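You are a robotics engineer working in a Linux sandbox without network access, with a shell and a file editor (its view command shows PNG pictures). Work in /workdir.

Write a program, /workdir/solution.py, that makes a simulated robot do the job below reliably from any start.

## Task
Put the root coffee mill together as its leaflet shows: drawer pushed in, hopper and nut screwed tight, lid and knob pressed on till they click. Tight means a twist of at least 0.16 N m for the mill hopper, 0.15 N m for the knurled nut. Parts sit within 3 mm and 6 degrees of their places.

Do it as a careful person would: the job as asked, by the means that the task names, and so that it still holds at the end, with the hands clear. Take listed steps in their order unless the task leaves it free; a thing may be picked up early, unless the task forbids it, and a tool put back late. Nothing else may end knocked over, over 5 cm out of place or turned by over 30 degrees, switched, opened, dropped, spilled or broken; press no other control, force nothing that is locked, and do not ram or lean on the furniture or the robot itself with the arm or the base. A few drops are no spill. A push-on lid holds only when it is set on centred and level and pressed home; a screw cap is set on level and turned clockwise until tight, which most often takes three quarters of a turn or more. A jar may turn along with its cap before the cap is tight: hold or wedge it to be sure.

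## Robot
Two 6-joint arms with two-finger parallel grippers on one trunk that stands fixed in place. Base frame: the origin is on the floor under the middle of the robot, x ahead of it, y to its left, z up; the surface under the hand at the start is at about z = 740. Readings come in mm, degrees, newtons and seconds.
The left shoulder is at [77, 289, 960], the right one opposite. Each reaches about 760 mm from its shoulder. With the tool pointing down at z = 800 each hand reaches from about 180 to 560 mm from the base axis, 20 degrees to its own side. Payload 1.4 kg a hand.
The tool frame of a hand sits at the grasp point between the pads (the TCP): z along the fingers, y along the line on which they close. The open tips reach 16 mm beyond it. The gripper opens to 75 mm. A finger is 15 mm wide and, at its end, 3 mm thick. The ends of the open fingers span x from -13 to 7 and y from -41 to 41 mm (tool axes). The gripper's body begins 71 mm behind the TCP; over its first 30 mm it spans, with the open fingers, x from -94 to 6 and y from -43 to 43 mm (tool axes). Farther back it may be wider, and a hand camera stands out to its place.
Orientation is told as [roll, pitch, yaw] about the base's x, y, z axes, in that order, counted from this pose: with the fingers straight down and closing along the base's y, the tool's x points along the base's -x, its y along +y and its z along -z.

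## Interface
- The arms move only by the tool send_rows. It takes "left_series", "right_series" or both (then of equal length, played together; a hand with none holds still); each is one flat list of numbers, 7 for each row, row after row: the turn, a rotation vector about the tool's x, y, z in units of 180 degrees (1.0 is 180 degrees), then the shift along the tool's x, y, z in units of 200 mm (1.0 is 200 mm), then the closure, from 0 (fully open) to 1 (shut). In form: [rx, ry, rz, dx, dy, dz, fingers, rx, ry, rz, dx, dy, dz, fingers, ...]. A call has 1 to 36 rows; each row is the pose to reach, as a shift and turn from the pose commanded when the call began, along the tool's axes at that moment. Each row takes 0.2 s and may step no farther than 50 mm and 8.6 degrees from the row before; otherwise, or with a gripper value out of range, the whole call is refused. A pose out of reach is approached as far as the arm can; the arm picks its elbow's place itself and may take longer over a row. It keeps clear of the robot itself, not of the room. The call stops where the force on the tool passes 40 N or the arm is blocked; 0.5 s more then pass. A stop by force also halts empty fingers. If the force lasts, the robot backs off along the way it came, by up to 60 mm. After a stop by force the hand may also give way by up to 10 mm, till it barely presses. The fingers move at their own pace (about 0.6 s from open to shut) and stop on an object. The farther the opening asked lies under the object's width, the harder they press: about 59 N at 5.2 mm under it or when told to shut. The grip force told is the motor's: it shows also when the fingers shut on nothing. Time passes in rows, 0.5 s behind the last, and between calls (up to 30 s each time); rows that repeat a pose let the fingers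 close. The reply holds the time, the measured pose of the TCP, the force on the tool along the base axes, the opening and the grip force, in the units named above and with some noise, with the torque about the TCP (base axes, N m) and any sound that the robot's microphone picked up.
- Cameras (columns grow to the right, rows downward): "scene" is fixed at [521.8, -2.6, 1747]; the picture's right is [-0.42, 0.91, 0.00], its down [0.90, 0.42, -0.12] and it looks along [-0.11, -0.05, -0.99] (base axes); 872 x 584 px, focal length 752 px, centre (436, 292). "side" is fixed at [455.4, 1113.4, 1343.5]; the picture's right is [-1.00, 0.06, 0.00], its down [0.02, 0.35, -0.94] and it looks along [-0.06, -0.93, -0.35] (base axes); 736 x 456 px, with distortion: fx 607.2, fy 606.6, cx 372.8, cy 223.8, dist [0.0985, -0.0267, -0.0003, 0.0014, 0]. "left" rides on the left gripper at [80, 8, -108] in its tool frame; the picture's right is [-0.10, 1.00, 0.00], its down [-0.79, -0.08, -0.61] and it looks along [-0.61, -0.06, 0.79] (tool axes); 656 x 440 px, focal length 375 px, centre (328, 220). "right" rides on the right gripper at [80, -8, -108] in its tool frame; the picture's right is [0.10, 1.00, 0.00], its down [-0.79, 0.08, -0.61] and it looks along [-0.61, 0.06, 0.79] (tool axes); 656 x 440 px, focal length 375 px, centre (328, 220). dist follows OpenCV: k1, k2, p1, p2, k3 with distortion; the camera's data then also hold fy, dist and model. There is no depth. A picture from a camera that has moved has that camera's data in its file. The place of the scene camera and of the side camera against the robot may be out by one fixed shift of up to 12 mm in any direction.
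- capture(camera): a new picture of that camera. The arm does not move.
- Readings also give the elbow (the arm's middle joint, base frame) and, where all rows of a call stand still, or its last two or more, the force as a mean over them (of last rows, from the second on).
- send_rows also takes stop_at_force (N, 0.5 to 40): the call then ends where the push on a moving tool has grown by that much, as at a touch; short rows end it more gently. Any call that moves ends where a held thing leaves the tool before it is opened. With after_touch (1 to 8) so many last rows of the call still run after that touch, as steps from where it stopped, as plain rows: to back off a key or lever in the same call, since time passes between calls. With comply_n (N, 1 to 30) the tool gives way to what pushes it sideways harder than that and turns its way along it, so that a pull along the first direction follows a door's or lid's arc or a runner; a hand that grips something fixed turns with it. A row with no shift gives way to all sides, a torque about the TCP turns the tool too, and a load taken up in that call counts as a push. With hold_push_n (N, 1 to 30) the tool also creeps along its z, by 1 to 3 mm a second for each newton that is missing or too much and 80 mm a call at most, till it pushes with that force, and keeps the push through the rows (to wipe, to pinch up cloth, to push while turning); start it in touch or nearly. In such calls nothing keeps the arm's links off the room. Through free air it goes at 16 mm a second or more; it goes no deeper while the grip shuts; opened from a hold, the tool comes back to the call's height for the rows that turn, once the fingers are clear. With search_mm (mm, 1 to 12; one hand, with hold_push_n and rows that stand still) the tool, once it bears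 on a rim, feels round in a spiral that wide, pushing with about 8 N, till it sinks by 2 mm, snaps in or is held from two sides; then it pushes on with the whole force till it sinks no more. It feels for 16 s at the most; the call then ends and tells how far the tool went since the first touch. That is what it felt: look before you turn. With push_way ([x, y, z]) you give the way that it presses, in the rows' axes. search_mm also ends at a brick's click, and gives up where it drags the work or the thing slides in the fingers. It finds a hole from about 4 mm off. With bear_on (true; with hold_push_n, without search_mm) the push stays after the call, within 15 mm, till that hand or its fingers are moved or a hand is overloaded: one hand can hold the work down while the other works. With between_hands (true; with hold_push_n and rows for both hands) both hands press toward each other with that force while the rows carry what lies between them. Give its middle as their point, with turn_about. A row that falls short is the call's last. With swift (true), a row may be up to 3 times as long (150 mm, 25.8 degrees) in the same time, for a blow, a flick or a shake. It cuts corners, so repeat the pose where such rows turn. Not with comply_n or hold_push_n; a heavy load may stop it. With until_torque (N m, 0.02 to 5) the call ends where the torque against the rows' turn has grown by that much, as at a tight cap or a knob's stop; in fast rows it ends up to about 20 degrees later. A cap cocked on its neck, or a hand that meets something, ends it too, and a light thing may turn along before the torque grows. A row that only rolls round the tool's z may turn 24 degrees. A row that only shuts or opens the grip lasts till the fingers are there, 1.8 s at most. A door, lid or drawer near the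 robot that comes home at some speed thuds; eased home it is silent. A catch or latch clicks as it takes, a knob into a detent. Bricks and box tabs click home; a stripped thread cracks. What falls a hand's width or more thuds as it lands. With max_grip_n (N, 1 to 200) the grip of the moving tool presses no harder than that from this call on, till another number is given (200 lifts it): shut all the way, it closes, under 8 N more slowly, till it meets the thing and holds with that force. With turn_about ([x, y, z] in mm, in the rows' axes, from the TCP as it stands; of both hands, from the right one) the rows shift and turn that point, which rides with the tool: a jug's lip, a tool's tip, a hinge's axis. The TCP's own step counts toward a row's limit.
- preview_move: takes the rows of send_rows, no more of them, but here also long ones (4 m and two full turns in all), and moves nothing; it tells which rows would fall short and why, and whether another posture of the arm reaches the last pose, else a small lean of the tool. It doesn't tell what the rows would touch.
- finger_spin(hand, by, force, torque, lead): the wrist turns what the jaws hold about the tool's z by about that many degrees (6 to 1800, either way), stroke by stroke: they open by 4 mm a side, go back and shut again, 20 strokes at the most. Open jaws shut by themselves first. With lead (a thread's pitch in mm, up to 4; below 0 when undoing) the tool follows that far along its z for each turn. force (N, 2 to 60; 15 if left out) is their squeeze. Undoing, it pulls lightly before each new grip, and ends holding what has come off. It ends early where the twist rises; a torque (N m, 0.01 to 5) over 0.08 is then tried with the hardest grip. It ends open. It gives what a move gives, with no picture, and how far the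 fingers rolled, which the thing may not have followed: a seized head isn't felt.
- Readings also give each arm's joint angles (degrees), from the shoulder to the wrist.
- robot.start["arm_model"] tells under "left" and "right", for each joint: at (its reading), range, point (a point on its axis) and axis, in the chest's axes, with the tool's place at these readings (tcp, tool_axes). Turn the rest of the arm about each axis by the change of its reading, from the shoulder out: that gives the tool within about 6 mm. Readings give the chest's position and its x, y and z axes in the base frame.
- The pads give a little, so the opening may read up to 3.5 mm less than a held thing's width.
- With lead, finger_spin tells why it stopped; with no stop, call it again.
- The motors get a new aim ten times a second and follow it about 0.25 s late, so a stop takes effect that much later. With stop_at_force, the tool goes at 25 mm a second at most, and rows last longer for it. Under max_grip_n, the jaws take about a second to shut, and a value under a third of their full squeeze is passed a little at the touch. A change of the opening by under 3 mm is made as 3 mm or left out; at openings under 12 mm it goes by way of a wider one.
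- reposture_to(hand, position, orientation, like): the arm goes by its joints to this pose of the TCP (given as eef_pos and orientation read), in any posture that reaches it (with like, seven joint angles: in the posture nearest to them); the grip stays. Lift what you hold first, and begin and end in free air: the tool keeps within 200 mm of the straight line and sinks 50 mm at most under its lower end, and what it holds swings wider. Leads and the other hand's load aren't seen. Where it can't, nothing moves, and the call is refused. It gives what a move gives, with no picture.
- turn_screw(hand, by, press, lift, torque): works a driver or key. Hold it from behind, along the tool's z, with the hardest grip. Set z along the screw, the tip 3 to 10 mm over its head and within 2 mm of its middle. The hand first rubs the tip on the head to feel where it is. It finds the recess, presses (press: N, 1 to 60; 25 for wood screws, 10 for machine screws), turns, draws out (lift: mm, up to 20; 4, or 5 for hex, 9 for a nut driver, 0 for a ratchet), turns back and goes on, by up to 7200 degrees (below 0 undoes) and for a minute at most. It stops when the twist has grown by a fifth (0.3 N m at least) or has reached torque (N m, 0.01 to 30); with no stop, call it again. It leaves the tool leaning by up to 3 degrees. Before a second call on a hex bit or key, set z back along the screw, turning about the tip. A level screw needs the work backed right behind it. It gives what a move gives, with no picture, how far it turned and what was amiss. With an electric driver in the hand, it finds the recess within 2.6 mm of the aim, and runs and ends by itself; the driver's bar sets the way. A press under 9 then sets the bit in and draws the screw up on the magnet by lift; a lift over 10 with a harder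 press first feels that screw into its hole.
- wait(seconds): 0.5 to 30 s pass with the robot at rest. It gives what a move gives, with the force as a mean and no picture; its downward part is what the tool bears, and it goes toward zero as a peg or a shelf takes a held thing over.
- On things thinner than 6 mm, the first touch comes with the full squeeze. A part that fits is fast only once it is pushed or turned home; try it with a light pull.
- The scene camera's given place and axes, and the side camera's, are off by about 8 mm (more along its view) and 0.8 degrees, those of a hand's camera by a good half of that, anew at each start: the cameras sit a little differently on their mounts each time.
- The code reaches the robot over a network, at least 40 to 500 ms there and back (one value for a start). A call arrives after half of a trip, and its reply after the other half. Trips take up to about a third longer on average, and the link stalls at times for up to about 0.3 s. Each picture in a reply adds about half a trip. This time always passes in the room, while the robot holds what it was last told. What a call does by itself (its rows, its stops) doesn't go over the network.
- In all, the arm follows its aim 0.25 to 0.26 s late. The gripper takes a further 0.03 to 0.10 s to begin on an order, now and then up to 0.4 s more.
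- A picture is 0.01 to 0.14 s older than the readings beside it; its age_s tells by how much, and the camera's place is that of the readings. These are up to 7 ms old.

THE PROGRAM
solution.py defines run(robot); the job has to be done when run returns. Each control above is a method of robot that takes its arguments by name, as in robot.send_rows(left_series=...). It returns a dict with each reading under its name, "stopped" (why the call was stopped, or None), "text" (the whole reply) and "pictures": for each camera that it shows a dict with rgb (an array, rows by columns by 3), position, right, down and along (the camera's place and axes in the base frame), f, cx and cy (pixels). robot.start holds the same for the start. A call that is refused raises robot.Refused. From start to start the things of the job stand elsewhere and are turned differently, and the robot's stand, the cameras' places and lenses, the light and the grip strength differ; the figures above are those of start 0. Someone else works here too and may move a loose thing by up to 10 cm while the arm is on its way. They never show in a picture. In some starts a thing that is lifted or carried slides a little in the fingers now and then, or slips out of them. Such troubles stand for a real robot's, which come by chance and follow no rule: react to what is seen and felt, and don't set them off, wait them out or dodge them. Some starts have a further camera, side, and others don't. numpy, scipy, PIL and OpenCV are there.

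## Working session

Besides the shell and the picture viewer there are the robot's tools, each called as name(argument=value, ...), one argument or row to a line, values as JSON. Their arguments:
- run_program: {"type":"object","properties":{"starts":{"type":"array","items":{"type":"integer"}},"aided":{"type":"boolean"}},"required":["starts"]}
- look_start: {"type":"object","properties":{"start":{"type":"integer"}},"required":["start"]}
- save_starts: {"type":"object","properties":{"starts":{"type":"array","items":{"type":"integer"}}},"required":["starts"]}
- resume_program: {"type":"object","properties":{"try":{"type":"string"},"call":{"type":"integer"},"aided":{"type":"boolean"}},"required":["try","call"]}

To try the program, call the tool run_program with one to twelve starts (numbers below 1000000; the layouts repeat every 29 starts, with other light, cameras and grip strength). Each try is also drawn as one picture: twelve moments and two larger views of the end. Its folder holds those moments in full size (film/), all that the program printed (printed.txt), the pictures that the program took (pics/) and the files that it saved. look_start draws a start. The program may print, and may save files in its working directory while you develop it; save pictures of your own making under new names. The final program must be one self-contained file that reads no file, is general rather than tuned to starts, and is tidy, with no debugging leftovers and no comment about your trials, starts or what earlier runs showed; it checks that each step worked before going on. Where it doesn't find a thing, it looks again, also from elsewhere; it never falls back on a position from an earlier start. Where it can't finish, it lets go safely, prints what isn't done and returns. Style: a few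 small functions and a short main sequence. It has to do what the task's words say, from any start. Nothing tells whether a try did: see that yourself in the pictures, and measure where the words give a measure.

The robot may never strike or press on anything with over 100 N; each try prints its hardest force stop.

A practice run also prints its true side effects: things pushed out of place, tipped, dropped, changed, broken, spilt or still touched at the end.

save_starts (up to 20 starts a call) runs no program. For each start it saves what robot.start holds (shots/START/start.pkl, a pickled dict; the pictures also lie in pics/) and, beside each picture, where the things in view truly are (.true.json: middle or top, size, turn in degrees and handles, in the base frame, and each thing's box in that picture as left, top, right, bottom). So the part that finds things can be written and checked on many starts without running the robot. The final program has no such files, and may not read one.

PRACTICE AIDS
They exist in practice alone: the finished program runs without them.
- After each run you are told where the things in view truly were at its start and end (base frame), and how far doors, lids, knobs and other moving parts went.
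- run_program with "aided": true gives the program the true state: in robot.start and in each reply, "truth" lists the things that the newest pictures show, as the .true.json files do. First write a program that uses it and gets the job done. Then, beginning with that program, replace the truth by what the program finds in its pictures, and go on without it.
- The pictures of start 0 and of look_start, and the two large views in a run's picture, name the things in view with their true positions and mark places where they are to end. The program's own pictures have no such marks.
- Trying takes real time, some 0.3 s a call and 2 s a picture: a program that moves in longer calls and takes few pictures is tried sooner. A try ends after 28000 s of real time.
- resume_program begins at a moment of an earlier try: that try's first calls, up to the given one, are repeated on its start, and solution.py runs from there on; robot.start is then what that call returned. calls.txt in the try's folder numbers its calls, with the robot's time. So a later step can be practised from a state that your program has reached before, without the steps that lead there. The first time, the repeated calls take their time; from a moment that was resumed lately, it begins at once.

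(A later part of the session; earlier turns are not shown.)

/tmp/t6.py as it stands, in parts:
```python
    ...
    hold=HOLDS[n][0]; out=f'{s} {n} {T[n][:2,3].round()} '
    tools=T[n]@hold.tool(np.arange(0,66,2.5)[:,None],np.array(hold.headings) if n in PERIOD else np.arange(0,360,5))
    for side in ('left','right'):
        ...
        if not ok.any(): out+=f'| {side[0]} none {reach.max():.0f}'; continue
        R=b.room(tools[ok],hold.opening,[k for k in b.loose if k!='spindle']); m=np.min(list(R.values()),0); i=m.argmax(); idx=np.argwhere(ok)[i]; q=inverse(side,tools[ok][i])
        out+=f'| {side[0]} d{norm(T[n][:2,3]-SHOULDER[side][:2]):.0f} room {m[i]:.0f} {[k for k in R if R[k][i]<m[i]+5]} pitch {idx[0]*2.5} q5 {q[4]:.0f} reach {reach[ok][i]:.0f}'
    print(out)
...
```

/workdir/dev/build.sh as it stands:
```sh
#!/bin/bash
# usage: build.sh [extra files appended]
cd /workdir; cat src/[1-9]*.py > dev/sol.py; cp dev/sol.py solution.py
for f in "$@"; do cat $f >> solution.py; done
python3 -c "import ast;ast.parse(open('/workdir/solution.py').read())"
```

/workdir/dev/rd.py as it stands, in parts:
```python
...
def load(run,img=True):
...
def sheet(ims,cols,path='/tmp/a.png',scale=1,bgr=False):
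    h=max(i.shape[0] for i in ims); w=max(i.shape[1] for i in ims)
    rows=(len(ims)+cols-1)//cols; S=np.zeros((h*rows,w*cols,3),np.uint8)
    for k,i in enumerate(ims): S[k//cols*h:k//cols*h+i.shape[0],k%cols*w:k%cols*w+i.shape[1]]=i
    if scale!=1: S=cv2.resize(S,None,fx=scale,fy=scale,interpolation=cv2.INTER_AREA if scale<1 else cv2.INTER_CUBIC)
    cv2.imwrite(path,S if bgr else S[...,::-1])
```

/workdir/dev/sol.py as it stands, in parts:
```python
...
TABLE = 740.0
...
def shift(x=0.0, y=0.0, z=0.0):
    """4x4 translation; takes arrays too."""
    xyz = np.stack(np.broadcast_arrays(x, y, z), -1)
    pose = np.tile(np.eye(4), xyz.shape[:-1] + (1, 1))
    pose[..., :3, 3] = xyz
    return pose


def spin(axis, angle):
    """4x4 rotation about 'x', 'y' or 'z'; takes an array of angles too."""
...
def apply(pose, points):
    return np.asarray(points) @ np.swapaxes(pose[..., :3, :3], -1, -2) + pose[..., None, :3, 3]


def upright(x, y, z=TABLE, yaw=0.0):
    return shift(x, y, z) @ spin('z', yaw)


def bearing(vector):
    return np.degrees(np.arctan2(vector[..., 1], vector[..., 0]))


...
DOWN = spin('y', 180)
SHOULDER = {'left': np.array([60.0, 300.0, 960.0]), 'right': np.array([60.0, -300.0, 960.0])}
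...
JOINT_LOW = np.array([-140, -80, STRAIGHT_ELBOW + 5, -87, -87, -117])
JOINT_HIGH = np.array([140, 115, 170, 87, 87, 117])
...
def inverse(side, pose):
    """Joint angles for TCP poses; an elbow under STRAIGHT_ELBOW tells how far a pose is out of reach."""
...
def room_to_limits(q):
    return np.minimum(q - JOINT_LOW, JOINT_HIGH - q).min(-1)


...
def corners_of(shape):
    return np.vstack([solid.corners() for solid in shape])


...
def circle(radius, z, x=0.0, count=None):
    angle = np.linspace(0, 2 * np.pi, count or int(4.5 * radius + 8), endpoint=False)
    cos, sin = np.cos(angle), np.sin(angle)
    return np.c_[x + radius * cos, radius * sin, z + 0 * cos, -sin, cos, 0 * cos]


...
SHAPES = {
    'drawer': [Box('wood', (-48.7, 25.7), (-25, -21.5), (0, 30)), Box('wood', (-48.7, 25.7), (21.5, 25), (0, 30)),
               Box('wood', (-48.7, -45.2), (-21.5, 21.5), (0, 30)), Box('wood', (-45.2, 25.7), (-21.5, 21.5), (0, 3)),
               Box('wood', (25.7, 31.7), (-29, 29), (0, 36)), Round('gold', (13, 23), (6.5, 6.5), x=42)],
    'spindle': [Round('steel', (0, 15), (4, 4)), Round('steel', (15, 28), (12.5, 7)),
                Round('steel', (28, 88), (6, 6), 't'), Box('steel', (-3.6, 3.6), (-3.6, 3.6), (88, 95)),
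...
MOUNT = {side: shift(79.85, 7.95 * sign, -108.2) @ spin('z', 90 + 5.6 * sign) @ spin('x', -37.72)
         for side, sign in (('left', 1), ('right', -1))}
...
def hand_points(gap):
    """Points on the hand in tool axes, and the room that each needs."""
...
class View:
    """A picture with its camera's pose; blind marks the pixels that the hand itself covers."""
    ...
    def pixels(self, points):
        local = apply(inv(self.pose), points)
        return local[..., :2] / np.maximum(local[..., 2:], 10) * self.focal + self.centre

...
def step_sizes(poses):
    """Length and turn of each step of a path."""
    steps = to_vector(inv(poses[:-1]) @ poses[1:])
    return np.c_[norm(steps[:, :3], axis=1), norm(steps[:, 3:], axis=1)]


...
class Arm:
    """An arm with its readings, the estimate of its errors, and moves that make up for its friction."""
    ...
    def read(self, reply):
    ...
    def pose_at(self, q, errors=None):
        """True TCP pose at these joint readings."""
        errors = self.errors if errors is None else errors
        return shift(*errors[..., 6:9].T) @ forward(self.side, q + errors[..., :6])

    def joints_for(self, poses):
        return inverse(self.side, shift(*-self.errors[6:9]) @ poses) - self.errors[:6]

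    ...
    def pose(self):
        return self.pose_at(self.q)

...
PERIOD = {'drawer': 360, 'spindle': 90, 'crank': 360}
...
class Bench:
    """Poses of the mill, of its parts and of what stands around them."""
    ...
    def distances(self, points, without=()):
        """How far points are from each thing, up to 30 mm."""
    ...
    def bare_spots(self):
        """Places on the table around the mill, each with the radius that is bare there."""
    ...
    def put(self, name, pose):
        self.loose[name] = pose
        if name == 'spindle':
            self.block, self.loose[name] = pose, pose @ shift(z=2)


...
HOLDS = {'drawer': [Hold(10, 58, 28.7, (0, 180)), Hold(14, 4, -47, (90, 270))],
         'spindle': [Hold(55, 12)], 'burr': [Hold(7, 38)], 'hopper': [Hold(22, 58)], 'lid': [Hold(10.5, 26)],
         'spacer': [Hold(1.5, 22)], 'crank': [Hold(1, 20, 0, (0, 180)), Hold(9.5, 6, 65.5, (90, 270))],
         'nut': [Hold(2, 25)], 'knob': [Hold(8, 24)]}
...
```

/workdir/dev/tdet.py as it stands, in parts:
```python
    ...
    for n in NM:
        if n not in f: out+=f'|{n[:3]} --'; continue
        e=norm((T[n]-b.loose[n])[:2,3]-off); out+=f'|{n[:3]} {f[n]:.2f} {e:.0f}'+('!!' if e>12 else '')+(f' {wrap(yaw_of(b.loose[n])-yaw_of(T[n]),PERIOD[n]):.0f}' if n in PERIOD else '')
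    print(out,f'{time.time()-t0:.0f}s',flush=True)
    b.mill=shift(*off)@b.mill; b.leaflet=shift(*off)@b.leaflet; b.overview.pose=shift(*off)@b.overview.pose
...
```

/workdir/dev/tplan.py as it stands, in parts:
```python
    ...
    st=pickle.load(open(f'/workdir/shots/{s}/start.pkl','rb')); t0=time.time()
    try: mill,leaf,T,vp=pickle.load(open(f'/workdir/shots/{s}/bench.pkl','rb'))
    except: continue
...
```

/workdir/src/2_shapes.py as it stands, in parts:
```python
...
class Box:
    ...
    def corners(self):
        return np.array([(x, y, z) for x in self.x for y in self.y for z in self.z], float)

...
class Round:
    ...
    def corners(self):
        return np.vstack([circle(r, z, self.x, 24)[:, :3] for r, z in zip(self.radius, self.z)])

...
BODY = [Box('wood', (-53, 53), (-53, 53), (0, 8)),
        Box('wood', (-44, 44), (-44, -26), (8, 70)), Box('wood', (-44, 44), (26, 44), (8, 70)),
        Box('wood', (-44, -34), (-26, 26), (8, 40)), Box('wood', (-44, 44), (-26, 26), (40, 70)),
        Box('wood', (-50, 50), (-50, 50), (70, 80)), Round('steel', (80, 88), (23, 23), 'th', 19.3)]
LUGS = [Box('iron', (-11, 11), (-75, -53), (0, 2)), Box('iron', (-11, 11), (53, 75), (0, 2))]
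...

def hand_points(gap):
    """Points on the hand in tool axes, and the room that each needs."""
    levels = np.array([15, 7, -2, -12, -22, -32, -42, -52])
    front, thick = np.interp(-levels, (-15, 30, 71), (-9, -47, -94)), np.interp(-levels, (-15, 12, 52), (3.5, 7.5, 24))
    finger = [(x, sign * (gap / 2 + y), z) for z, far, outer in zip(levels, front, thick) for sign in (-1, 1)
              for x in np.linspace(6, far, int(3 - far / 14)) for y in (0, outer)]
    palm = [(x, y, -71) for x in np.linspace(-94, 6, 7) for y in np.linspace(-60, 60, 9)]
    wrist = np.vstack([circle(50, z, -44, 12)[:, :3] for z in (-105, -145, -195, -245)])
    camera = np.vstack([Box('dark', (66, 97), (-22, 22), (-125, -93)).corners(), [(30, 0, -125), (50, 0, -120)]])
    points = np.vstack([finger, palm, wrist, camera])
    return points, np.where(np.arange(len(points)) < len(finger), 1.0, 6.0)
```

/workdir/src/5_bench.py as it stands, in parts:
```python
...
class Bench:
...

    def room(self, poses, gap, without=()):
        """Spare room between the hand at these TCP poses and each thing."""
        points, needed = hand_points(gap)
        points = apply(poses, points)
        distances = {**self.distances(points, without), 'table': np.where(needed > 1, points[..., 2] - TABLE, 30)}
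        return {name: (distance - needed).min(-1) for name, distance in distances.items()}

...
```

View /tmp/a.png

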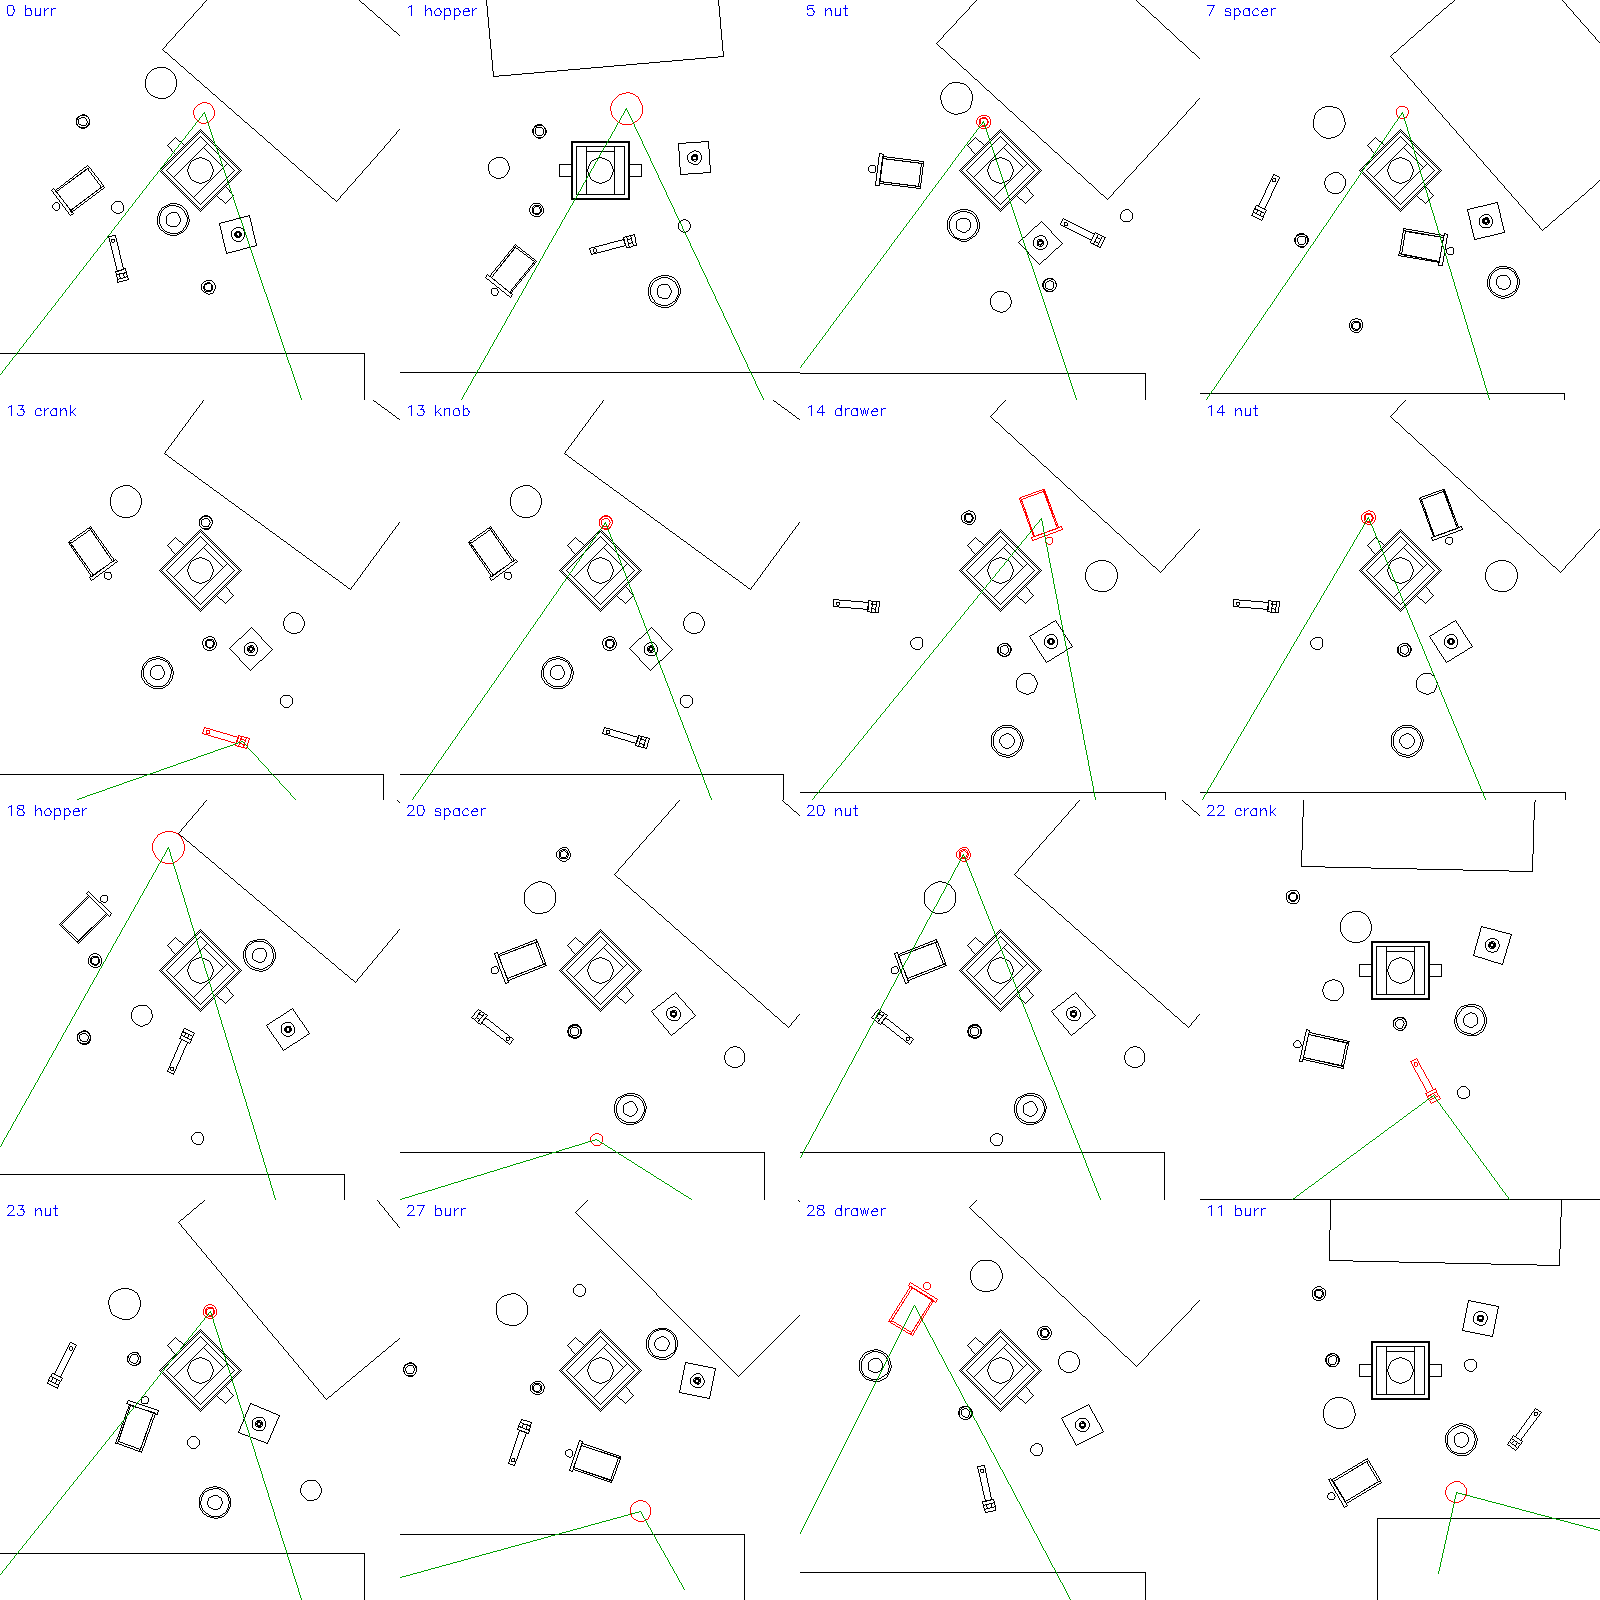

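```bash
cd /workdir && cat > /tmp/t7.py <<'E'
import sys,json,time; sys.path.insert(0,'/workdir/dev')
from sol import *; import rd,pickle,types
ims=[]
for s,c,side in [(22,'scene','right'),(1,'scene','left'),(2,'scene','right'),(0,'side','left'),(1,'side','left'),(22,'side','left'),(3,'side','left'),(10,'side','left')]:
    st=pickle.load(open(f'/workdir/shots/{s}/start.pkl','rb')); p=st['pictures'][c]; v=View(p); a=Arm(types.SimpleNamespace(start=st),side)
    C=a.pose@MOUNT[side]; u=v.pixels(apply(a.pose,[(10,0,-100)]))[0]; sc=v.focal/apply(inv(v.pose),C[None,:3,3])[0,2]
    k=2.0/sc; M=np.array([[k,0,230-k*u[0]],[0,k,230-k*u[1]]]); im=cv2.warpAffine(np.clip(p['rgb']*1.5,0,255).astype(np.uint8),M,(460,460),flags=cv2.INTER_CUBIC)
    f=lambda P:np.round((v.pixels(P)-u)*k+230).astype(int)
    for x in f(apply(a.pose,hand_points(75)[0])): cv2.circle(im,tuple(x),1,(255,255,0),-1)
    cv2.circle(im,tuple(f(C[None,:3,3])[0]),3,(255,0,0),-1)
    ims.append(im)
rd.sheet(ims,4)
E
python3 /tmp/t7.py
```

```text
(no output)
```

View /tmp/a.png

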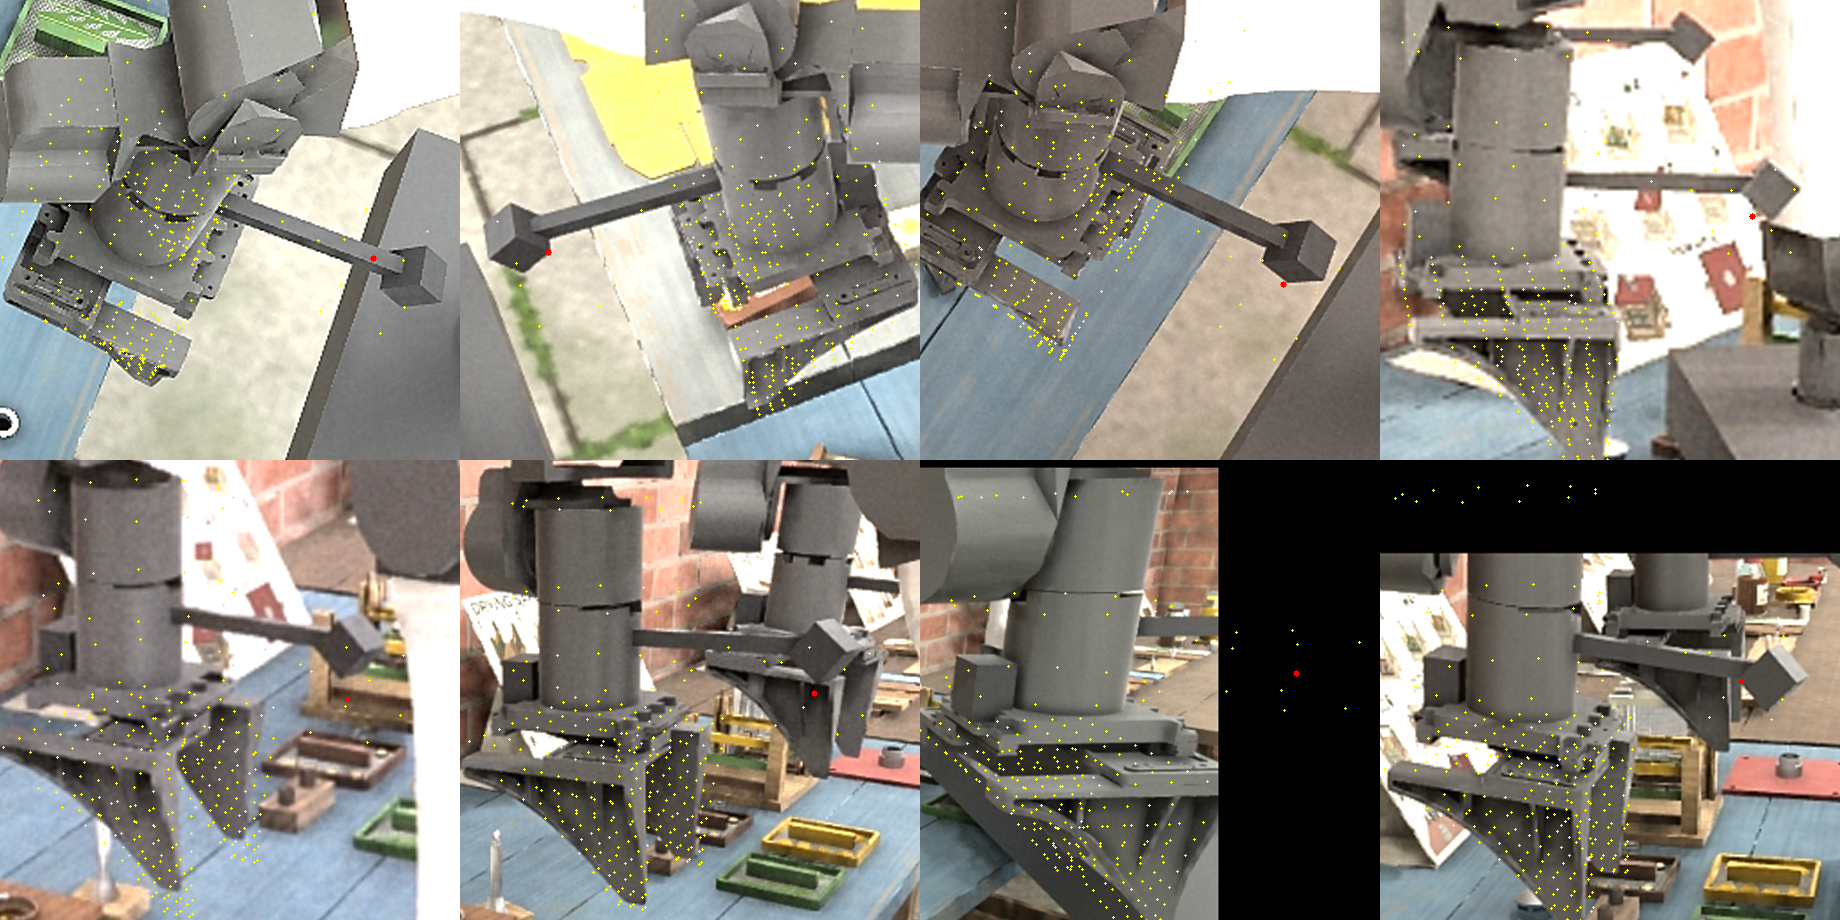

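```bash
cd /workdir && python3 - <<'E'
p='/workdir/src/2_shapes.py'; s=open(p).read()
a=s.index('def hand_points')
s=s[:a]+'''def hand_points(gap, mount):
    """Points on the hand in tool axes, and the room that each needs."""
    levels = np.array([-15, -7, 2, 12, 22, 32, 42, 52])
    front, thick = np.interp(levels, (-15, 30, 52), (-9, -47, -92)), np.interp(levels, (-15, 12, 52), (3.5, 7.5, 24))
    finger = [(x, sign * (gap / 2 + y), -z) for z, far, outer in zip(levels, front, thick) for sign in (-1, 1)
              for x in np.linspace(6, far, int(3 - far / 14)) for y in (0, outer)]
    palm = [(x, y, -71) for x in np.linspace(-94, 6, 7) for y in np.linspace(-45, 45, 7)]
    wrist = [circle(radius, z, -44, 12)[:, :3] for radius, z in ((45, -100), (35, -140), (50, -190), (50, -240))]
    camera = apply(mount, Box('dark', (-11, 11), (-11, 11), (-24, -2)).corners())
    points = np.vstack([finger, palm, *wrist, camera, [(x, 0, -114) for x in range(0, 80, 15)]])
    return points, np.where(np.arange(len(points)) < len(finger), 1.0, 4.0)
'''
open(p,'w').write(s)
p='/workdir/src/5_bench.py'; s=open(p).read()
s=s.replace("def room(self, poses, gap, without=()):","def room(self, poses, hand, without=()):").replace("points, needed = hand_points(gap)","points, needed = hand")
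open(p,'w').write(s)
s=open('/tmp/t6.py').read()
s=s.replace("np.arange(0,66,2.5)","np.arange(-35,66,2.5)").replace("idx[0]*2.5","idx[0]*2.5-35").replace("b.room(tools[ok],hold.opening,","b.room(tools[ok],hand_points(hold.opening,MOUNT[side]),")
s=s.replace("ims=[]","ims=[]; BODY[:]=[Box('wood',(-50,50),(-50,50),(-100,80)),BODY[-1]]; LUGS[:]=[]",1).replace("reach>3","reach>0")
open('/tmp/t6.py','w').write(s)
E
dev/build.sh; python3 /tmp/t6.py
```

```text
0 burr [ 597. -118.] | l d681 room -9 ['mill', 'table'] pitch 57.5 q5 -36 reach 12| r d567 room 5 ['mill', 'leaflet'] pitch 20.0 q5 0 reach 18
1 hopper [639. -28.] | l d665 room -3 ['mill'] pitch 45.0 q5 -18 reach 11| r d640 room 8 ['mill', 'table'] pitch 57.5 q5 49 reach 13
5 nut [ 618. -115.] | l d695 room -4 ['mill', 'table'] pitch 55.0 q5 -25 reach 5| r d588 room -3 ['mill'] pitch 25.0 q5 14 reach 3
7 spacer [ 672. -116.] | l d740 room -37 ['mill', 'table'] pitch 65.0 q5 -3 reach 2| r d639 room -9 ['mill', 'leaflet'] pitch 47.5 q5 33 reach 20
13 crank [ 219. -154.] | l d481 room 11 ['shelf', 'table'] pitch 47.5 q5 -31 reach 56| r d216 room 22 ['spindle', 'mill', 'leaflet', 'shelf', 'block', 'table'] pitch -30.0 q5 -10 reach 35
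13 knob [618. -87.] | l d679 room -15 ['mill', 'table'] pitch 60.0 q5 -42 reach 4| r d597 room -8 ['mill'] pitch 25.0 q5 -6 reach 2
14 drawer [ 657. -184.] | l none -107| r d608 room -8 ['mill'] pitch 22.5 q5 4 reach 15
14 nut [659. -52.] | l d695 room 6 ['mill', 'table'] pitch 50.0 q5 -10 reach 4| r d648 room -10 ['mill'] pitch 55.0 q5 -44 reach 6
18 hopper [754. -90.] | l none -48| r d725 room 1 ['leaflet', 'table'] pitch 60.0 q5 12 reach 6
20 spacer [ 184. -105.] | l d424 room 10 ['shelf', 'table'] pitch -35.0 q5 -30 reach 17| r d231 room 10 ['shelf', 'table'] pitch -35.0 q5 21 reach 38
20 nut [703. -45.] | l d730 room -26 ['table'] pitch 62.5 q5 8 reach 10| r d692 room 10 ['mill', 'table'] pitch 50.0 q5 11 reach 10
22 crank [349. -91.] | l d486 room 26 ['spindle', 'mill', 'leaflet', 'shelf', 'block', 'table'] pitch -27.5 q5 -26 reach 11| r d357 room 26 ['spindle', 'mill', 'leaflet', 'shelf', 'block', 'table'] pitch -27.5 q5 2 reach 3
23 nut [ 599. -130.] | l d690 room -12 ['mill', 'table'] pitch 57.5 q5 -30 reach 16| r d565 room 4 ['mill'] pitch 17.5 q5 -4 reach 3
27 burr [ 203. -221.] | l d540 room 17 ['shelf'] pitch -32.5 q5 -32 reach 15| r d163 room 23 ['spindle', 'mill', 'leaflet', 'shelf', 'block', 'table'] pitch -32.5 q5 9 reach 40
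28 drawer [645.   9.] | l d653 room 24 ['spindle', 'mill', 'leaflet', 'shelf', 'block', 'table'] pitch 47.5 q5 -5 reach 16| r none -31
11 burr [207. 267.] | l d151 room 23 ['spindle', 'mill', 'leaflet', 'shelf', 'block'] pitch -30.0 q5 5 reach 42| r d586 room 19 ['shelf', 'table'] pitch -32.5 q5 32 reach 9
```

```bash
cd /workdir && cat > /tmp/t8.py <<'E'
import sys,json,time; sys.path.insert(0,'/workdir/dev')
from sol import *; import rd,pickle,types
BODY[:]=[Box('wood',(-50,50),(-50,50),(-100,80)),BODY[-1]]; LUGS[:]=[]
rng=np.random.default_rng(0)
for s,n,tip in [(0,'burr',9),(1,'hopper',36),(5,'nut',3),(7,'spacer',2),(13,'knob',14),(14,'nut',3),(18,'hopper',36),(20,'nut',3),(23,'nut',3)]:
    mill,leaf,T,vp=pickle.load(open(f'/workdir/shots/{s}/bench.pkl','rb'))
    b=Bench.__new__(Bench); b.mill,b.leaflet,b.loose,b.fitted,b.block=mill,leaf,{},{},None
    for k in T: b.put(k,T[k])
    hold=HOLDS[n][0]; print(f'{s} {n} {apply(inv(mill),T[n][None,:3,3])[0,:2].round()} ')
    for maxtilt,maxback in((0,0),(0,6),(12,6),(25,6)):
      out=f'   tilt {maxtilt} back {maxback}'
      for side in ('left','right'):
        N=12000; az=bearing(T[n][:2,3]-SHOULDER[side][:2]); h=az+rng.uniform(-70,70,N); p=rng.uniform(10,65,N); t=rng.uniform(-1,1,N)*maxtilt; bk=rng.uniform(0,1,N)*maxback
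        tools=shift(*T[n][:3,3])@shift(z=tip+(hold.width/2+4)*abs(np.sin(np.radians(t))))@spin('z',h)@spin('x',t)@shift(p/9-5-bk)@spin('y',-p)@DOWN@shift(-6,0,-16)
        reach=room_to_limits(inverse(side,tools)); ok=reach>3
        if not ok.any(): out+=f'| {side[0]} none'; continue
        R=b.room(tools[ok],hand_points(hold.width+10,MOUNT[side]),[k for k in b.loose if k!='spindle']); m=np.min(list(R.values()),0); i=m.argmax()
        out+=f'| {side[0]} room {m[i]:.0f} pitch {p[ok][i]:.0f} dh {h[ok][i]-az:.0f} tilt {t[ok][i]:.0f} bk {bk[ok][i]:.0f} reach {reach[ok][i]:.0f}'
      print(out)
E
OMP_NUM_THREADS=1 python3 /tmp/t8.py
```

```text
0 burr [-79. -70.] 
   tilt 0 back 0| l room -5 pitch 57 dh -38 tilt 0 bk 0 reach 8| r room 8 pitch 18 dh -7 tilt 0 bk 0 reach 5
   tilt 0 back 6| l room -5 pitch 57 dh -37 tilt 0 bk 0 reach 11| r room 8 pitch 18 dh -6 tilt 0 bk 1 reach 3
   tilt 12 back 6| l room -1 pitch 57 dh -27 tilt -11 bk 0 reach 12| r room 13 pitch 13 dh -53 tilt 11 bk 1 reach 21
   tilt 25 back 6| l room 2 pitch 55 dh -18 tilt -24 bk 4 reach 9| r room 12 pitch 14 dh -42 tilt 7 bk 5 reach 9
1 hopper [-112.   48.] 
   tilt 0 back 0| l room 2 pitch 44 dh -19 tilt -0 bk 0 reach 11| r room 15 pitch 58 dh 55 tilt -0 bk 0 reach 4
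   tilt 0 back 6| l room 3 pitch 44 dh -18 tilt 0 bk 1 reach 9| r room 16 pitch 59 dh 55 tilt -0 bk 6 reach 9
   tilt 12 back 6| l room 4 pitch 48 dh -21 tilt -10 bk 3 reach 6| r room 25 pitch 34 dh -14 tilt 10 bk 3 reach 12
   tilt 25 back 6| l room 17 pitch 55 dh -24 tilt -25 bk 4 reach 8| r room 26 pitch 32 dh -21 tilt 19 bk 3 reach 19
5 nut [-41. -84.] 
   tilt 0 back 0| l room 0 pitch 54 dh -24 tilt -0 bk 0 reach 4| r room -2 pitch 25 dh 32 tilt -0 bk 0 reach 7
   tilt 0 back 6| l room 3 pitch 53 dh -25 tilt 0 bk 6 reach 6| r room -3 pitch 22 dh -3 tilt 0 bk 2 reach 4
   tilt 12 back 6| l room 3 pitch 53 dh -19 tilt -7 bk 4 reach 5| r room 2 pitch 18 dh 17 tilt -12 bk 6 reach 3
   tilt 25 back 6| l room 2 pitch 51 dh -1 tilt -24 bk 3 reach 13| r room 5 pitch 18 dh 18 tilt -20 bk 1 reach 12
7 spacer [-77. -73.] 
   tilt 0 back 0| l none| r room -8 pitch 47 dh 43 tilt 0 bk 0 reach 15
   tilt 0 back 6| l room -31 pitch 64 dh -9 tilt -0 bk 5 reach 4| r room -7 pitch 43 dh 42 tilt -0 bk 5 reach 4
   tilt 12 back 6| l room -29 pitch 65 dh -17 tilt 11 bk 5 reach 12| r room -1 pitch 48 dh 35 tilt 11 bk 4 reach 6
   tilt 25 back 6| l room -22 pitch 60 dh 12 tilt -23 bk 5 reach 6| r room 4 pitch 51 dh 27 tilt 25 bk 4 reach 11
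13 knob [-68. -55.] 
   tilt 0 back 0| l room -11 pitch 61 dh -43 tilt 0 bk 0 reach 6| r room -3 pitch 27 dh -28 tilt 0 bk 0 reach 4
   tilt 0 back 6| l room -10 pitch 60 dh -43 tilt -0 bk 4 reach 5| r room -3 pitch 27 dh -30 tilt 0 bk 1 reach 8
   tilt 12 back 6| l room -7 pitch 60 dh -31 tilt -10 bk 5 reach 20| r room 1 pitch 21 dh -44 tilt 10 bk 2 reach 8
   tilt 25 back 6| l room -6 pitch 58 dh -25 tilt -22 bk 5 reach 7| r room 5 pitch 12 dh -43 tilt 25 bk 2 reach 21
14 nut [ -27. -109.] 
   tilt 0 back 0| l room 8 pitch 51 dh -13 tilt -0 bk 0 reach 7| r room -9 pitch 56 dh -50 tilt -0 bk 0 reach 9
   tilt 0 back 6| l room 12 pitch 50 dh -17 tilt -0 bk 5 reach 4| r room -10 pitch 56 dh -51 tilt -0 bk 5 reach 4
   tilt 12 back 6| l room 12 pitch 50 dh -29 tilt 9 bk 2 reach 7| r room -6 pitch 42 dh -15 tilt -11 bk 1 reach 11
   tilt 25 back 6| l room 13 pitch 45 dh 12 tilt -24 bk 3 reach 8| r room -3 pitch 43 dh -15 tilt -16 bk 4 reach 13
18 hopper [-118. -199.] 
   tilt 0 back 0| l none| r room 15 pitch 60 dh 14 tilt -0 bk 0 reach 4
   tilt 0 back 6| l none| r room 16 pitch 59 dh 15 tilt 0 bk 6 reach 5
   tilt 12 back 6| l none| r room 23 pitch 58 dh 21 tilt -12 bk 2 reach 5
   tilt 25 back 6| l none| r room 26 pitch 58 dh -27 tilt 14 bk 5 reach 10
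20 nut [-102. -197.] 
   tilt 0 back 0| l room -20 pitch 61 dh 4 tilt -0 bk 0 reach 3| r room 12 pitch 50 dh 15 tilt 0 bk 0 reach 3
   tilt 0 back 6| l room -15 pitch 59 dh -3 tilt 0 bk 5 reach 5| r room 15 pitch 48 dh 14 tilt 0 bk 6 reach 7
   tilt 12 back 6| l room -8 pitch 58 dh -8 tilt 11 bk 4 reach 4| r room 22 pitch 46 dh 19 tilt -11 bk 4 reach 10
   tilt 25 back 6| l room 3 pitch 55 dh -18 tilt 23 bk 4 reach 6| r room 26 pitch 40 dh -44 tilt 23 bk 3 reach 4
23 nut [-88. -63.] 
   tilt 0 back 0| l room -9 pitch 56 dh -31 tilt 0 bk 0 reach 6| r room 5 pitch 18 dh -9 tilt 0 bk 0 reach 7
   tilt 0 back 6| l room -6 pitch 56 dh -34 tilt -0 bk 6 reach 6| r room 5 pitch 18 dh -11 tilt 0 bk 1 reach 10
   tilt 12 back 6| l room -6 pitch 55 dh -21 tilt -11 bk 5 reach 10| r room 15 pitch 30 dh 38 tilt 12 bk 3 reach 10
   tilt 25 back 6| l room -4 pitch 56 dh -19 tilt -17 bk 5 reach 8| r room 19 pitch 27 dh 19 tilt 25 bk 5 reach 8
```

```bash
cd /workdir && cat > src/6_plan.py <<'E'


# ---------------------------------------------------------------- choosing grips and ways

HEADINGS = tuple(range(0, 360, 15))
# Leans of the hand as (pitch about its closing line, tilt of that line).
LEANS = np.array([(pitch, 0) for pitch in np.arange(-30, 61, 7.5)])
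TIGHT_LEANS = np.array([(pitch, tilt) for pitch in np.arange(-35, 63, 2.5) for tilt in (-12, 0, 12)])


@dataclass(frozen=True)
class Hold:
    """Where the finger tips take a part: height over its base, width there, place along its x, usable headings."""
    tip: float
    width: float
    x: float = 0.0
    headings: tuple = HEADINGS
    fits: bool = True    # whether the part can be fitted with this hold, or only moved

    @property
    def opening(self):
        return min(self.width + 14, 75)

    def tool(self, lean, heading):
        """TCP pose in the part's frame, the fingers leaning toward the heading."""
        pitch, tilt = np.moveaxis(lean, -1, 0)
        tip = self.tip + self.opening / 2 * abs(np.sin(np.radians(tilt)))
        corner = np.where(pitch < -10, -8.5, 6), 0, np.where(pitch < -10, 13.5, 16)
        ahead = np.where(pitch < -10, -3, 5 - pitch / 9)
        return (shift(self.x, 0, tip) @ spin('z', heading) @ spin('x', tilt) @ shift(-ahead) @ spin('y', -pitch)
                @ DOWN @ inv(shift(*corner)))


HOLDS = {'drawer': [Hold(10, 58, 28.7, (0, 180)), Hold(25.5, 6, 28.7, (90, 270)), Hold(18, 4, -47, (90, 270), False),
                    Hold(16, 50, -33, (0, 180), False)],
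         'spindle': [Hold(55, 12)], 'burr': [Hold(7, 38)], 'hopper': [Hold(22, 58), Hold(35, 58, fits=False)],
         'lid': [Hold(10.5, 26)], 'spacer': [Hold(1.5, 22)], 'nut': [Hold(2, 25)], 'knob': [Hold(11, 24)],
         'crank': [Hold(1, 20, 0, (0, 180)), Hold(9.5, 6, 65.5, (90, 270), False)]}
# Where each part is let go in the mill's frame, and from how far it comes in.
SEATS = {'drawer': (shift(48, 0, 9), (60, 0, 0)), 'spindle': (shift(z=63), (0, 0, 32)),
         'burr': (shift(z=83), (0, 0, 90)), 'hopper': (shift(z=80), (0, 0, 93)), 'lid': (shift(z=125), (0, 0, 48)),
         'spacer': (shift(z=143), (0, 0, 30)), 'crank': (upright(0, 0, 152, 90), (0, 0, 21)),
         'nut': (shift(z=160), (0, 0, 14)), 'knob': (shift(0, 65.5, 160), (0, 0, 24))}
IN_THE_WAY, DETOUR = 8.0, 2.5


@dataclass
class Carry:
    """One way to take a part and put it down; blockers are the loose parts that are in its way."""
    cost: float = np.inf
    arm: Arm = None
    hold: Hold = None
    lean: np.ndarray = None
    heading: float = 0.0
    goal: np.ndarray = None
    blockers: list = field(default_factory=list)

    @property
    def tool(self):
        return self.hold.tool(self.lean, self.heading)


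def cheapest(carries):
    return min(carries, key=lambda carry: carry.cost, default=Carry())


def raised(arm, pose, heights):
    """Joint angles with a pose lifted by these heights, drawn in where the arm is too short."""
    outward = pose[:2, 3] - SHOULDER[arm.side][:2]
    pull = -np.outer(outward / norm(outward), np.arange(0, 300, 3))
    q = arm.joints_for(shift(*pull, np.array(heights)[:, None]) @ pose)
    elbow = np.clip(arm.joints_for(pose)[2] - 0.1, JOINT_LOW[2], 30)
    return np.clip(q[np.arange(len(q)), (q[..., 2] >= elbow).argmax(1)], JOINT_LOW, JOINT_HIGH)


class Planner:
    """Rates grips and ways by the arms' reach and the room around the hand."""

    def __init__(self, bench, arms):
        self.bench, self.arms = bench, arms

    def rate(self, name, hold, leans, pose, way):
        """Cost of holding a part at a pose and along a way from it, and its blockers, by arm, lean and heading."""
        tools = pose @ hold.tool(leans[:, None], np.array(hold.headings))
        poses = shift(*np.outer(way, (0, 0.5, 1)))[:, None, None] @ tools
        costs, blockers = [], []
        for arm in self.arms:
            q = arm.joints_for(poses)
            reach = room_to_limits(q).min(0)
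            cost = ((abs(leans) @ (1 / 30, 1 / 5) + (leans[:, 0] < 0))[:, None] + (q[0, ..., 4] / 70) ** 2
                    + (q[0, ..., 5] / 110) ** 2 + 3 * np.maximum(1 - reach / 25, 0) ** 2)
            cost[reach < 1] = np.inf
            blockers.append({})
            hand = hand_points(hold.opening, arm.mount)
            for thing, found in self.bench.room(poses[:, reach >= 1], hand, [name]).items():
                room = np.full(cost.shape, 30.0)
                room[reach >= 1] = found.min(0)
                cramped = 2 * np.maximum(1 - room / 8, 0) ** 2
                if thing in self.bench.loose and thing != 'spindle':
                    blockers[-1][thing] = room < 0
                    cost += np.where(room < 0, IN_THE_WAY, cramped)
                else:
                    cost += np.where(room < -3, np.inf, cramped * (thing not in self.bench.fitted or room < 0))
            costs.append(cost)
        return np.array(costs), blockers

    def rate_on_table(self, name, hold, leans, pose):
        return self.rate(name, hold, leans, pose, (0, 0, 22 if name == 'spindle' else 3))

    def rate_at_seat(self, name, goal):
        """Ratings at the seat for the holds that can fit the part; a steep hand sees the seat best."""
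        way = self.bench.mill[:3, :3] @ SEATS[name][1]
        ratings = {hold: self.rate(name, hold, LEANS, goal, way) for hold in HOLDS[name] if hold.fits}
        return {hold: (cost + abs(LEANS[:, :1]) / 30, blockers) for hold, (cost, blockers) in ratings.items()}

    def join(self, name, hold, leans, taking, putting, goal):
        """The cheapest carry; a part may arrive turned by any of its symmetries."""
        turn = np.subtract.outer(hold.headings, hold.headings)
        cost = taking[0][..., :, None] + putting[0][..., None, :] + np.where(turn % PERIOD.get(name, 15), np.inf, 0)
        arm, lean, take, put = np.unravel_index(cost.argmin(), cost.shape)
        blockers = [thing for found, heading in ((taking[1][arm], take), (putting[1][arm], put))
                    for thing in found if found[thing][lean, heading]]
        return Carry(cost.min(), self.arms[arm], hold, leans[lean], hold.headings[take],
                     goal @ spin('z', -turn[take, put]), blockers)

    def direct(self, name, pose, goal, seating):
        return cheapest(self.join(name, hold, LEANS, self.rate_on_table(name, hold, LEANS, pose), rating, goal)
                        for hold, rating in seating.items())

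    def free_spots(self, name, keep_free):
        """Poses on bare table for a part, the handiest first."""
        bench, corners = self.bench, corners_of(SHAPES[name])
        middle = (corners[:, 0].min() + corners[:, 0].max()) / 2
        size = norm(corners[:, :2] - (middle, 0), axis=1).max()
        spots, bare = bench.bare_spots()
        room = np.min(list(bench.distances(spots[:, None] + circle(size, 5, count=8)[:, :3], [name]).values()), (0, 2))
        free = norm(spots[:, None, :2] - keep_free[:, :2], axis=2).min(1, initial=1e3)
        spots = spots[(bare > size + 10) & (room > 18) & (free > size + 15)]
        reach = np.min([norm(spots[:, :2] - SHOULDER[arm.side][:2], axis=1) for arm in self.arms], 0)
        order = np.argsort(abs(reach - 380) + 0.5 * norm(spots - bench.loose[name][:3, 3], axis=1))
        yaws = np.arange(0, 360, 30) if name in PERIOD else np.zeros(1)
        return [upright(*spot, yaw=yaws) @ shift(-middle) for spot in spots[order[::len(order) // 50 + 1]]]

    def aside(self, name, goal, seating, keep_free):
        """The best carry to a bare spot, counting the later way from there to the seat."""
        takings = []
        for hold in HOLDS[name]:
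            cost = self.rate_on_table(name, hold, TIGHT_LEANS, self.bench.loose[name])[0].min((0, 2))
            leans = TIGHT_LEANS[[i for i in np.argsort(cost)[:12] if cost[i] < np.inf]]
            if len(leans):
                takings.append((hold, leans, self.rate_on_table(name, hold, leans, self.bench.loose[name])))
        best = Carry()
        for count, poses in enumerate(self.free_spots(name, keep_free) if takings else ()):
            for pose in poses:
                later = min(self.direct(name, pose, goal, seating).cost, 30) + DETOUR
                for hold, leans, taking in takings if later < best.cost else ():
                    carry = self.join(name, hold, leans, taking, self.rate_on_table(name, hold, leans, pose), pose)
                    carry.cost += later
                    best = cheapest([best, carry])
            if count > 10 and best.cost < count:
                break
        return best

    def route(self, arm, goal, load, without=()):
        """Joint path up, across and down to a pose, as low as leaves room; load are the held part's points."""
        points, needed = hand_points(arm.gap, arm.mount)
        hand = np.vstack([points, load]), np.r_[needed, np.ones(len(load))]
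        ends, best = (arm.pose, goal), (-np.inf, None)
        for level in max(end[2, 3] for end in ends) + np.arange(0, 281, 20):
            up, down = (raised(arm, end, np.linspace(0, level - end[2, 3], 6)) for end in ends)
            path = np.vstack([up[1:-1], np.linspace(up[-1], down[-1], 30), down[-2::-1]])
            poses = arm.pose_at(np.vstack([arm.q, path]))
            room = np.min([*self.bench.room(poses, hand, without).values(),
                           apply(poses, hand[0])[..., 2].min(1) - TABLE - 30], 0)
            gone = np.r_[0, np.cumsum(step_sizes(poses) @ (1, 2))]
            wanted = np.minimum(np.minimum(room[0] + 0.12 * gone, room[-1] + 0.12 * (gone[-1] - gone)), 18)
            best = max(best, ((room - wanted).min(), path), key=lambda option: option[0])
            if best[0] > -2:
                break
        return best[1]

    def viewpoint(self, arm, target, distance, turn=0):
        """The steepest pose from which the hand camera sees a point well, or None."""
        heading = bearing(target - SHOULDER[arm.side]) + turn
        poses = spin('z', heading) @ spin('y', -np.arange(-10, 60, 2.5)) @ DOWN
        poses = shift(*(target - apply(poses @ arm.mount, [(0, -0.22 * distance, distance)])[:, 0]).T) @ poses
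        room = np.min(list(self.bench.room(poses, hand_points(75, arm.mount)).values()), 0)
        good = (room > 25) & (room_to_limits(arm.joints_for(poses)) > 5) & (poses[:, 2, 3] > TABLE + 90)
        return poses[good.argmax()] if good.any() else None
E
cat > dev/tplan.py <<'E'
import sys,json,time; sys.path.insert(0,'/workdir/dev')
from sol import *; import rd,pickle,types
f=lambda c:f'{c.arm.side[0]}{c.lean[0]:.0f}'+(f'/{c.lean[1]:.0f}' if c.lean[1] else '')+f':{c.cost:.1f}'+''.join('#'+x[:3] for x in c.blockers) if np.isfinite(c.cost) else 'X'
for s in map(int,sys.argv[1:]):
    st=pickle.load(open(f'/workdir/shots/{s}/start.pkl','rb')); t0=time.time()
    try: mill,leaf,T,vp=pickle.load(open(f'/workdir/shots/{s}/bench.pkl','rb'))
    except: continue
    b=Bench.__new__(Bench); b.mill,b.leaflet,b.loose,b.fitted,b.block,b.overview=mill,leaf,{},{},None,View(st['pictures']['scene'],vp)
    for n in T: b.put(n,T[n])
    r=types.SimpleNamespace(start=st); P=Planner(b,[Arm(r,'left'),Arm(r,'right')]); out=f'{s:2d}'
    for n in SHAPES:
        goal=mill@SEATS[n][0]; se=P.rate_at_seat(n,goal); c=P.direct(n,b.loose[n],goal,se); o=f'|{n[:3]} '+f(c)
        if n=='drawer' and c.hold: o+=f'h{HOLDS[n].index(c.hold)}'
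        lo=min(x[0].min() for x in se.values())
        if lo==np.inf: o+='SEAT'
        elif c.cost>lo+4 and n!='spindle':
            a=P.aside(n,goal,se,np.zeros((0,3))); o+='>'+f(a)
            if a.cost<c.cost: o+=f'h{HOLDS[n].index(a.hold)}>'+f(P.direct(n,a.goal,goal,se))
        if n=='drawer' or c.cost>5: out+=o
        del b.loose[n]; b.fitted[n]=goal@shift(-30) if n=='drawer' else goal@shift(z=-9) if n=='burr' else goal
    print(out,f'{time.time()-t0:.0f}s',flush=True)
E
dev/build.sh; export OMP_NUM_THREADS=1; (python3 dev/tplan.py $(seq 0 14) > /tmp/o1 2>&1 &  python3 dev/tplan.py $(seq 15 28) > /tmp/o2 2>&1; wait); cat /tmp/o1 /tmp/o2
```

```text
 0|dra l0:2.8h1|cra X>l0:4.6h0>r15:1.8 5s
 1|dra l0:2.6h1|cra r-30:10.6>r0:8.0h0>l38:5.1 4s
 2|dra l-8:10.4h1>l8:5.9h3>l0:2.8|cra r45:5.6 5s
 3|dra l30:3.8h0|hop l52:5.3 1s
 5|dra l30:4.6h0|hop r45:5.1|cra r15:5.9>r0:5.2h1>r22:2.5|nut X>l55/-12:22.8h0>r15:2.1 8s
 6|dra Xh0>l50:7.1h3>r0:1.2 9s
 7|dra r30:4.3h0|hop l52:5.3|spa X>X|cra X>l0:6.0h0>r30:3.3 5s
 8|dra l8:5.0h1>l0:3.9h3>r0:1.3|cra X>l0:5.0h0>r22:2.4 11s
 9|dra l30:3.5h0 1s
10|dra l0:2.3h1 1s
11|dra l0:1.7h1|bur l-15:5.6>l-18:7.2 4s
12|dra r8:5.8h1>r0:5.3h3>r8:2.5|cra r-30:9.3>r0:8.1h0>l38:5.1 7s
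13|dra l30:3.5h0|cra X>r0:6.2h0>r22:3.0|kno X>r52/12:14.5h0>r15:1.7 7s
14|dra Xh0>r40:8.0h3>r0:2.0|cra X>l0:6.3h0>r30:3.1|nut l52:6.4>l52:10.8 12s
15|dra l0:1.9h1 1s
16|dra l15:4.9h1|bur r52:7.6>r52:9.9|cra X>r0:4.5h1>r15:1.8 6s
17|dra l0:2.1h1 1s
18|dra Xh0>l28:7.1h3>r0:2.6|hop r60:11.8>r60:10.1h1>r22:2.3 12s
19|dra l0:2.1h1 1s
20|dra l0:3.4h1|spa r-30:7.9>r-35:8.7|nut r52:6.5>r52:9.5 9s
21|dra r0:1.2h0|cra r45:5.5>l0:6.1 4s
22|dra l30:4.1h0|hop l52:6.0|cra X>r0:32.5h0>X 12s
23|dra l0:2.9h1|cra X>l0:4.4h0>r15:1.8|nut r22:5.2>r20:7.7 8s
24|dra r0:1.6h1|cra X>l0:5.7h0>r8:1.2 5s
25|dra l22:5.9h1>l18:5.1h2>r0:1.3 8s
26|dra l30:3.9h0|cra X>l0:4.9h0>r15:1.8 4s
27|dra r0:1.0h0|bur r-22:6.3>r-20:8.1 4s
28|dra Xh0>l35:6.6h3>r0:1.8|cra X>r0:5.3h1>r15:2.4 14s
```

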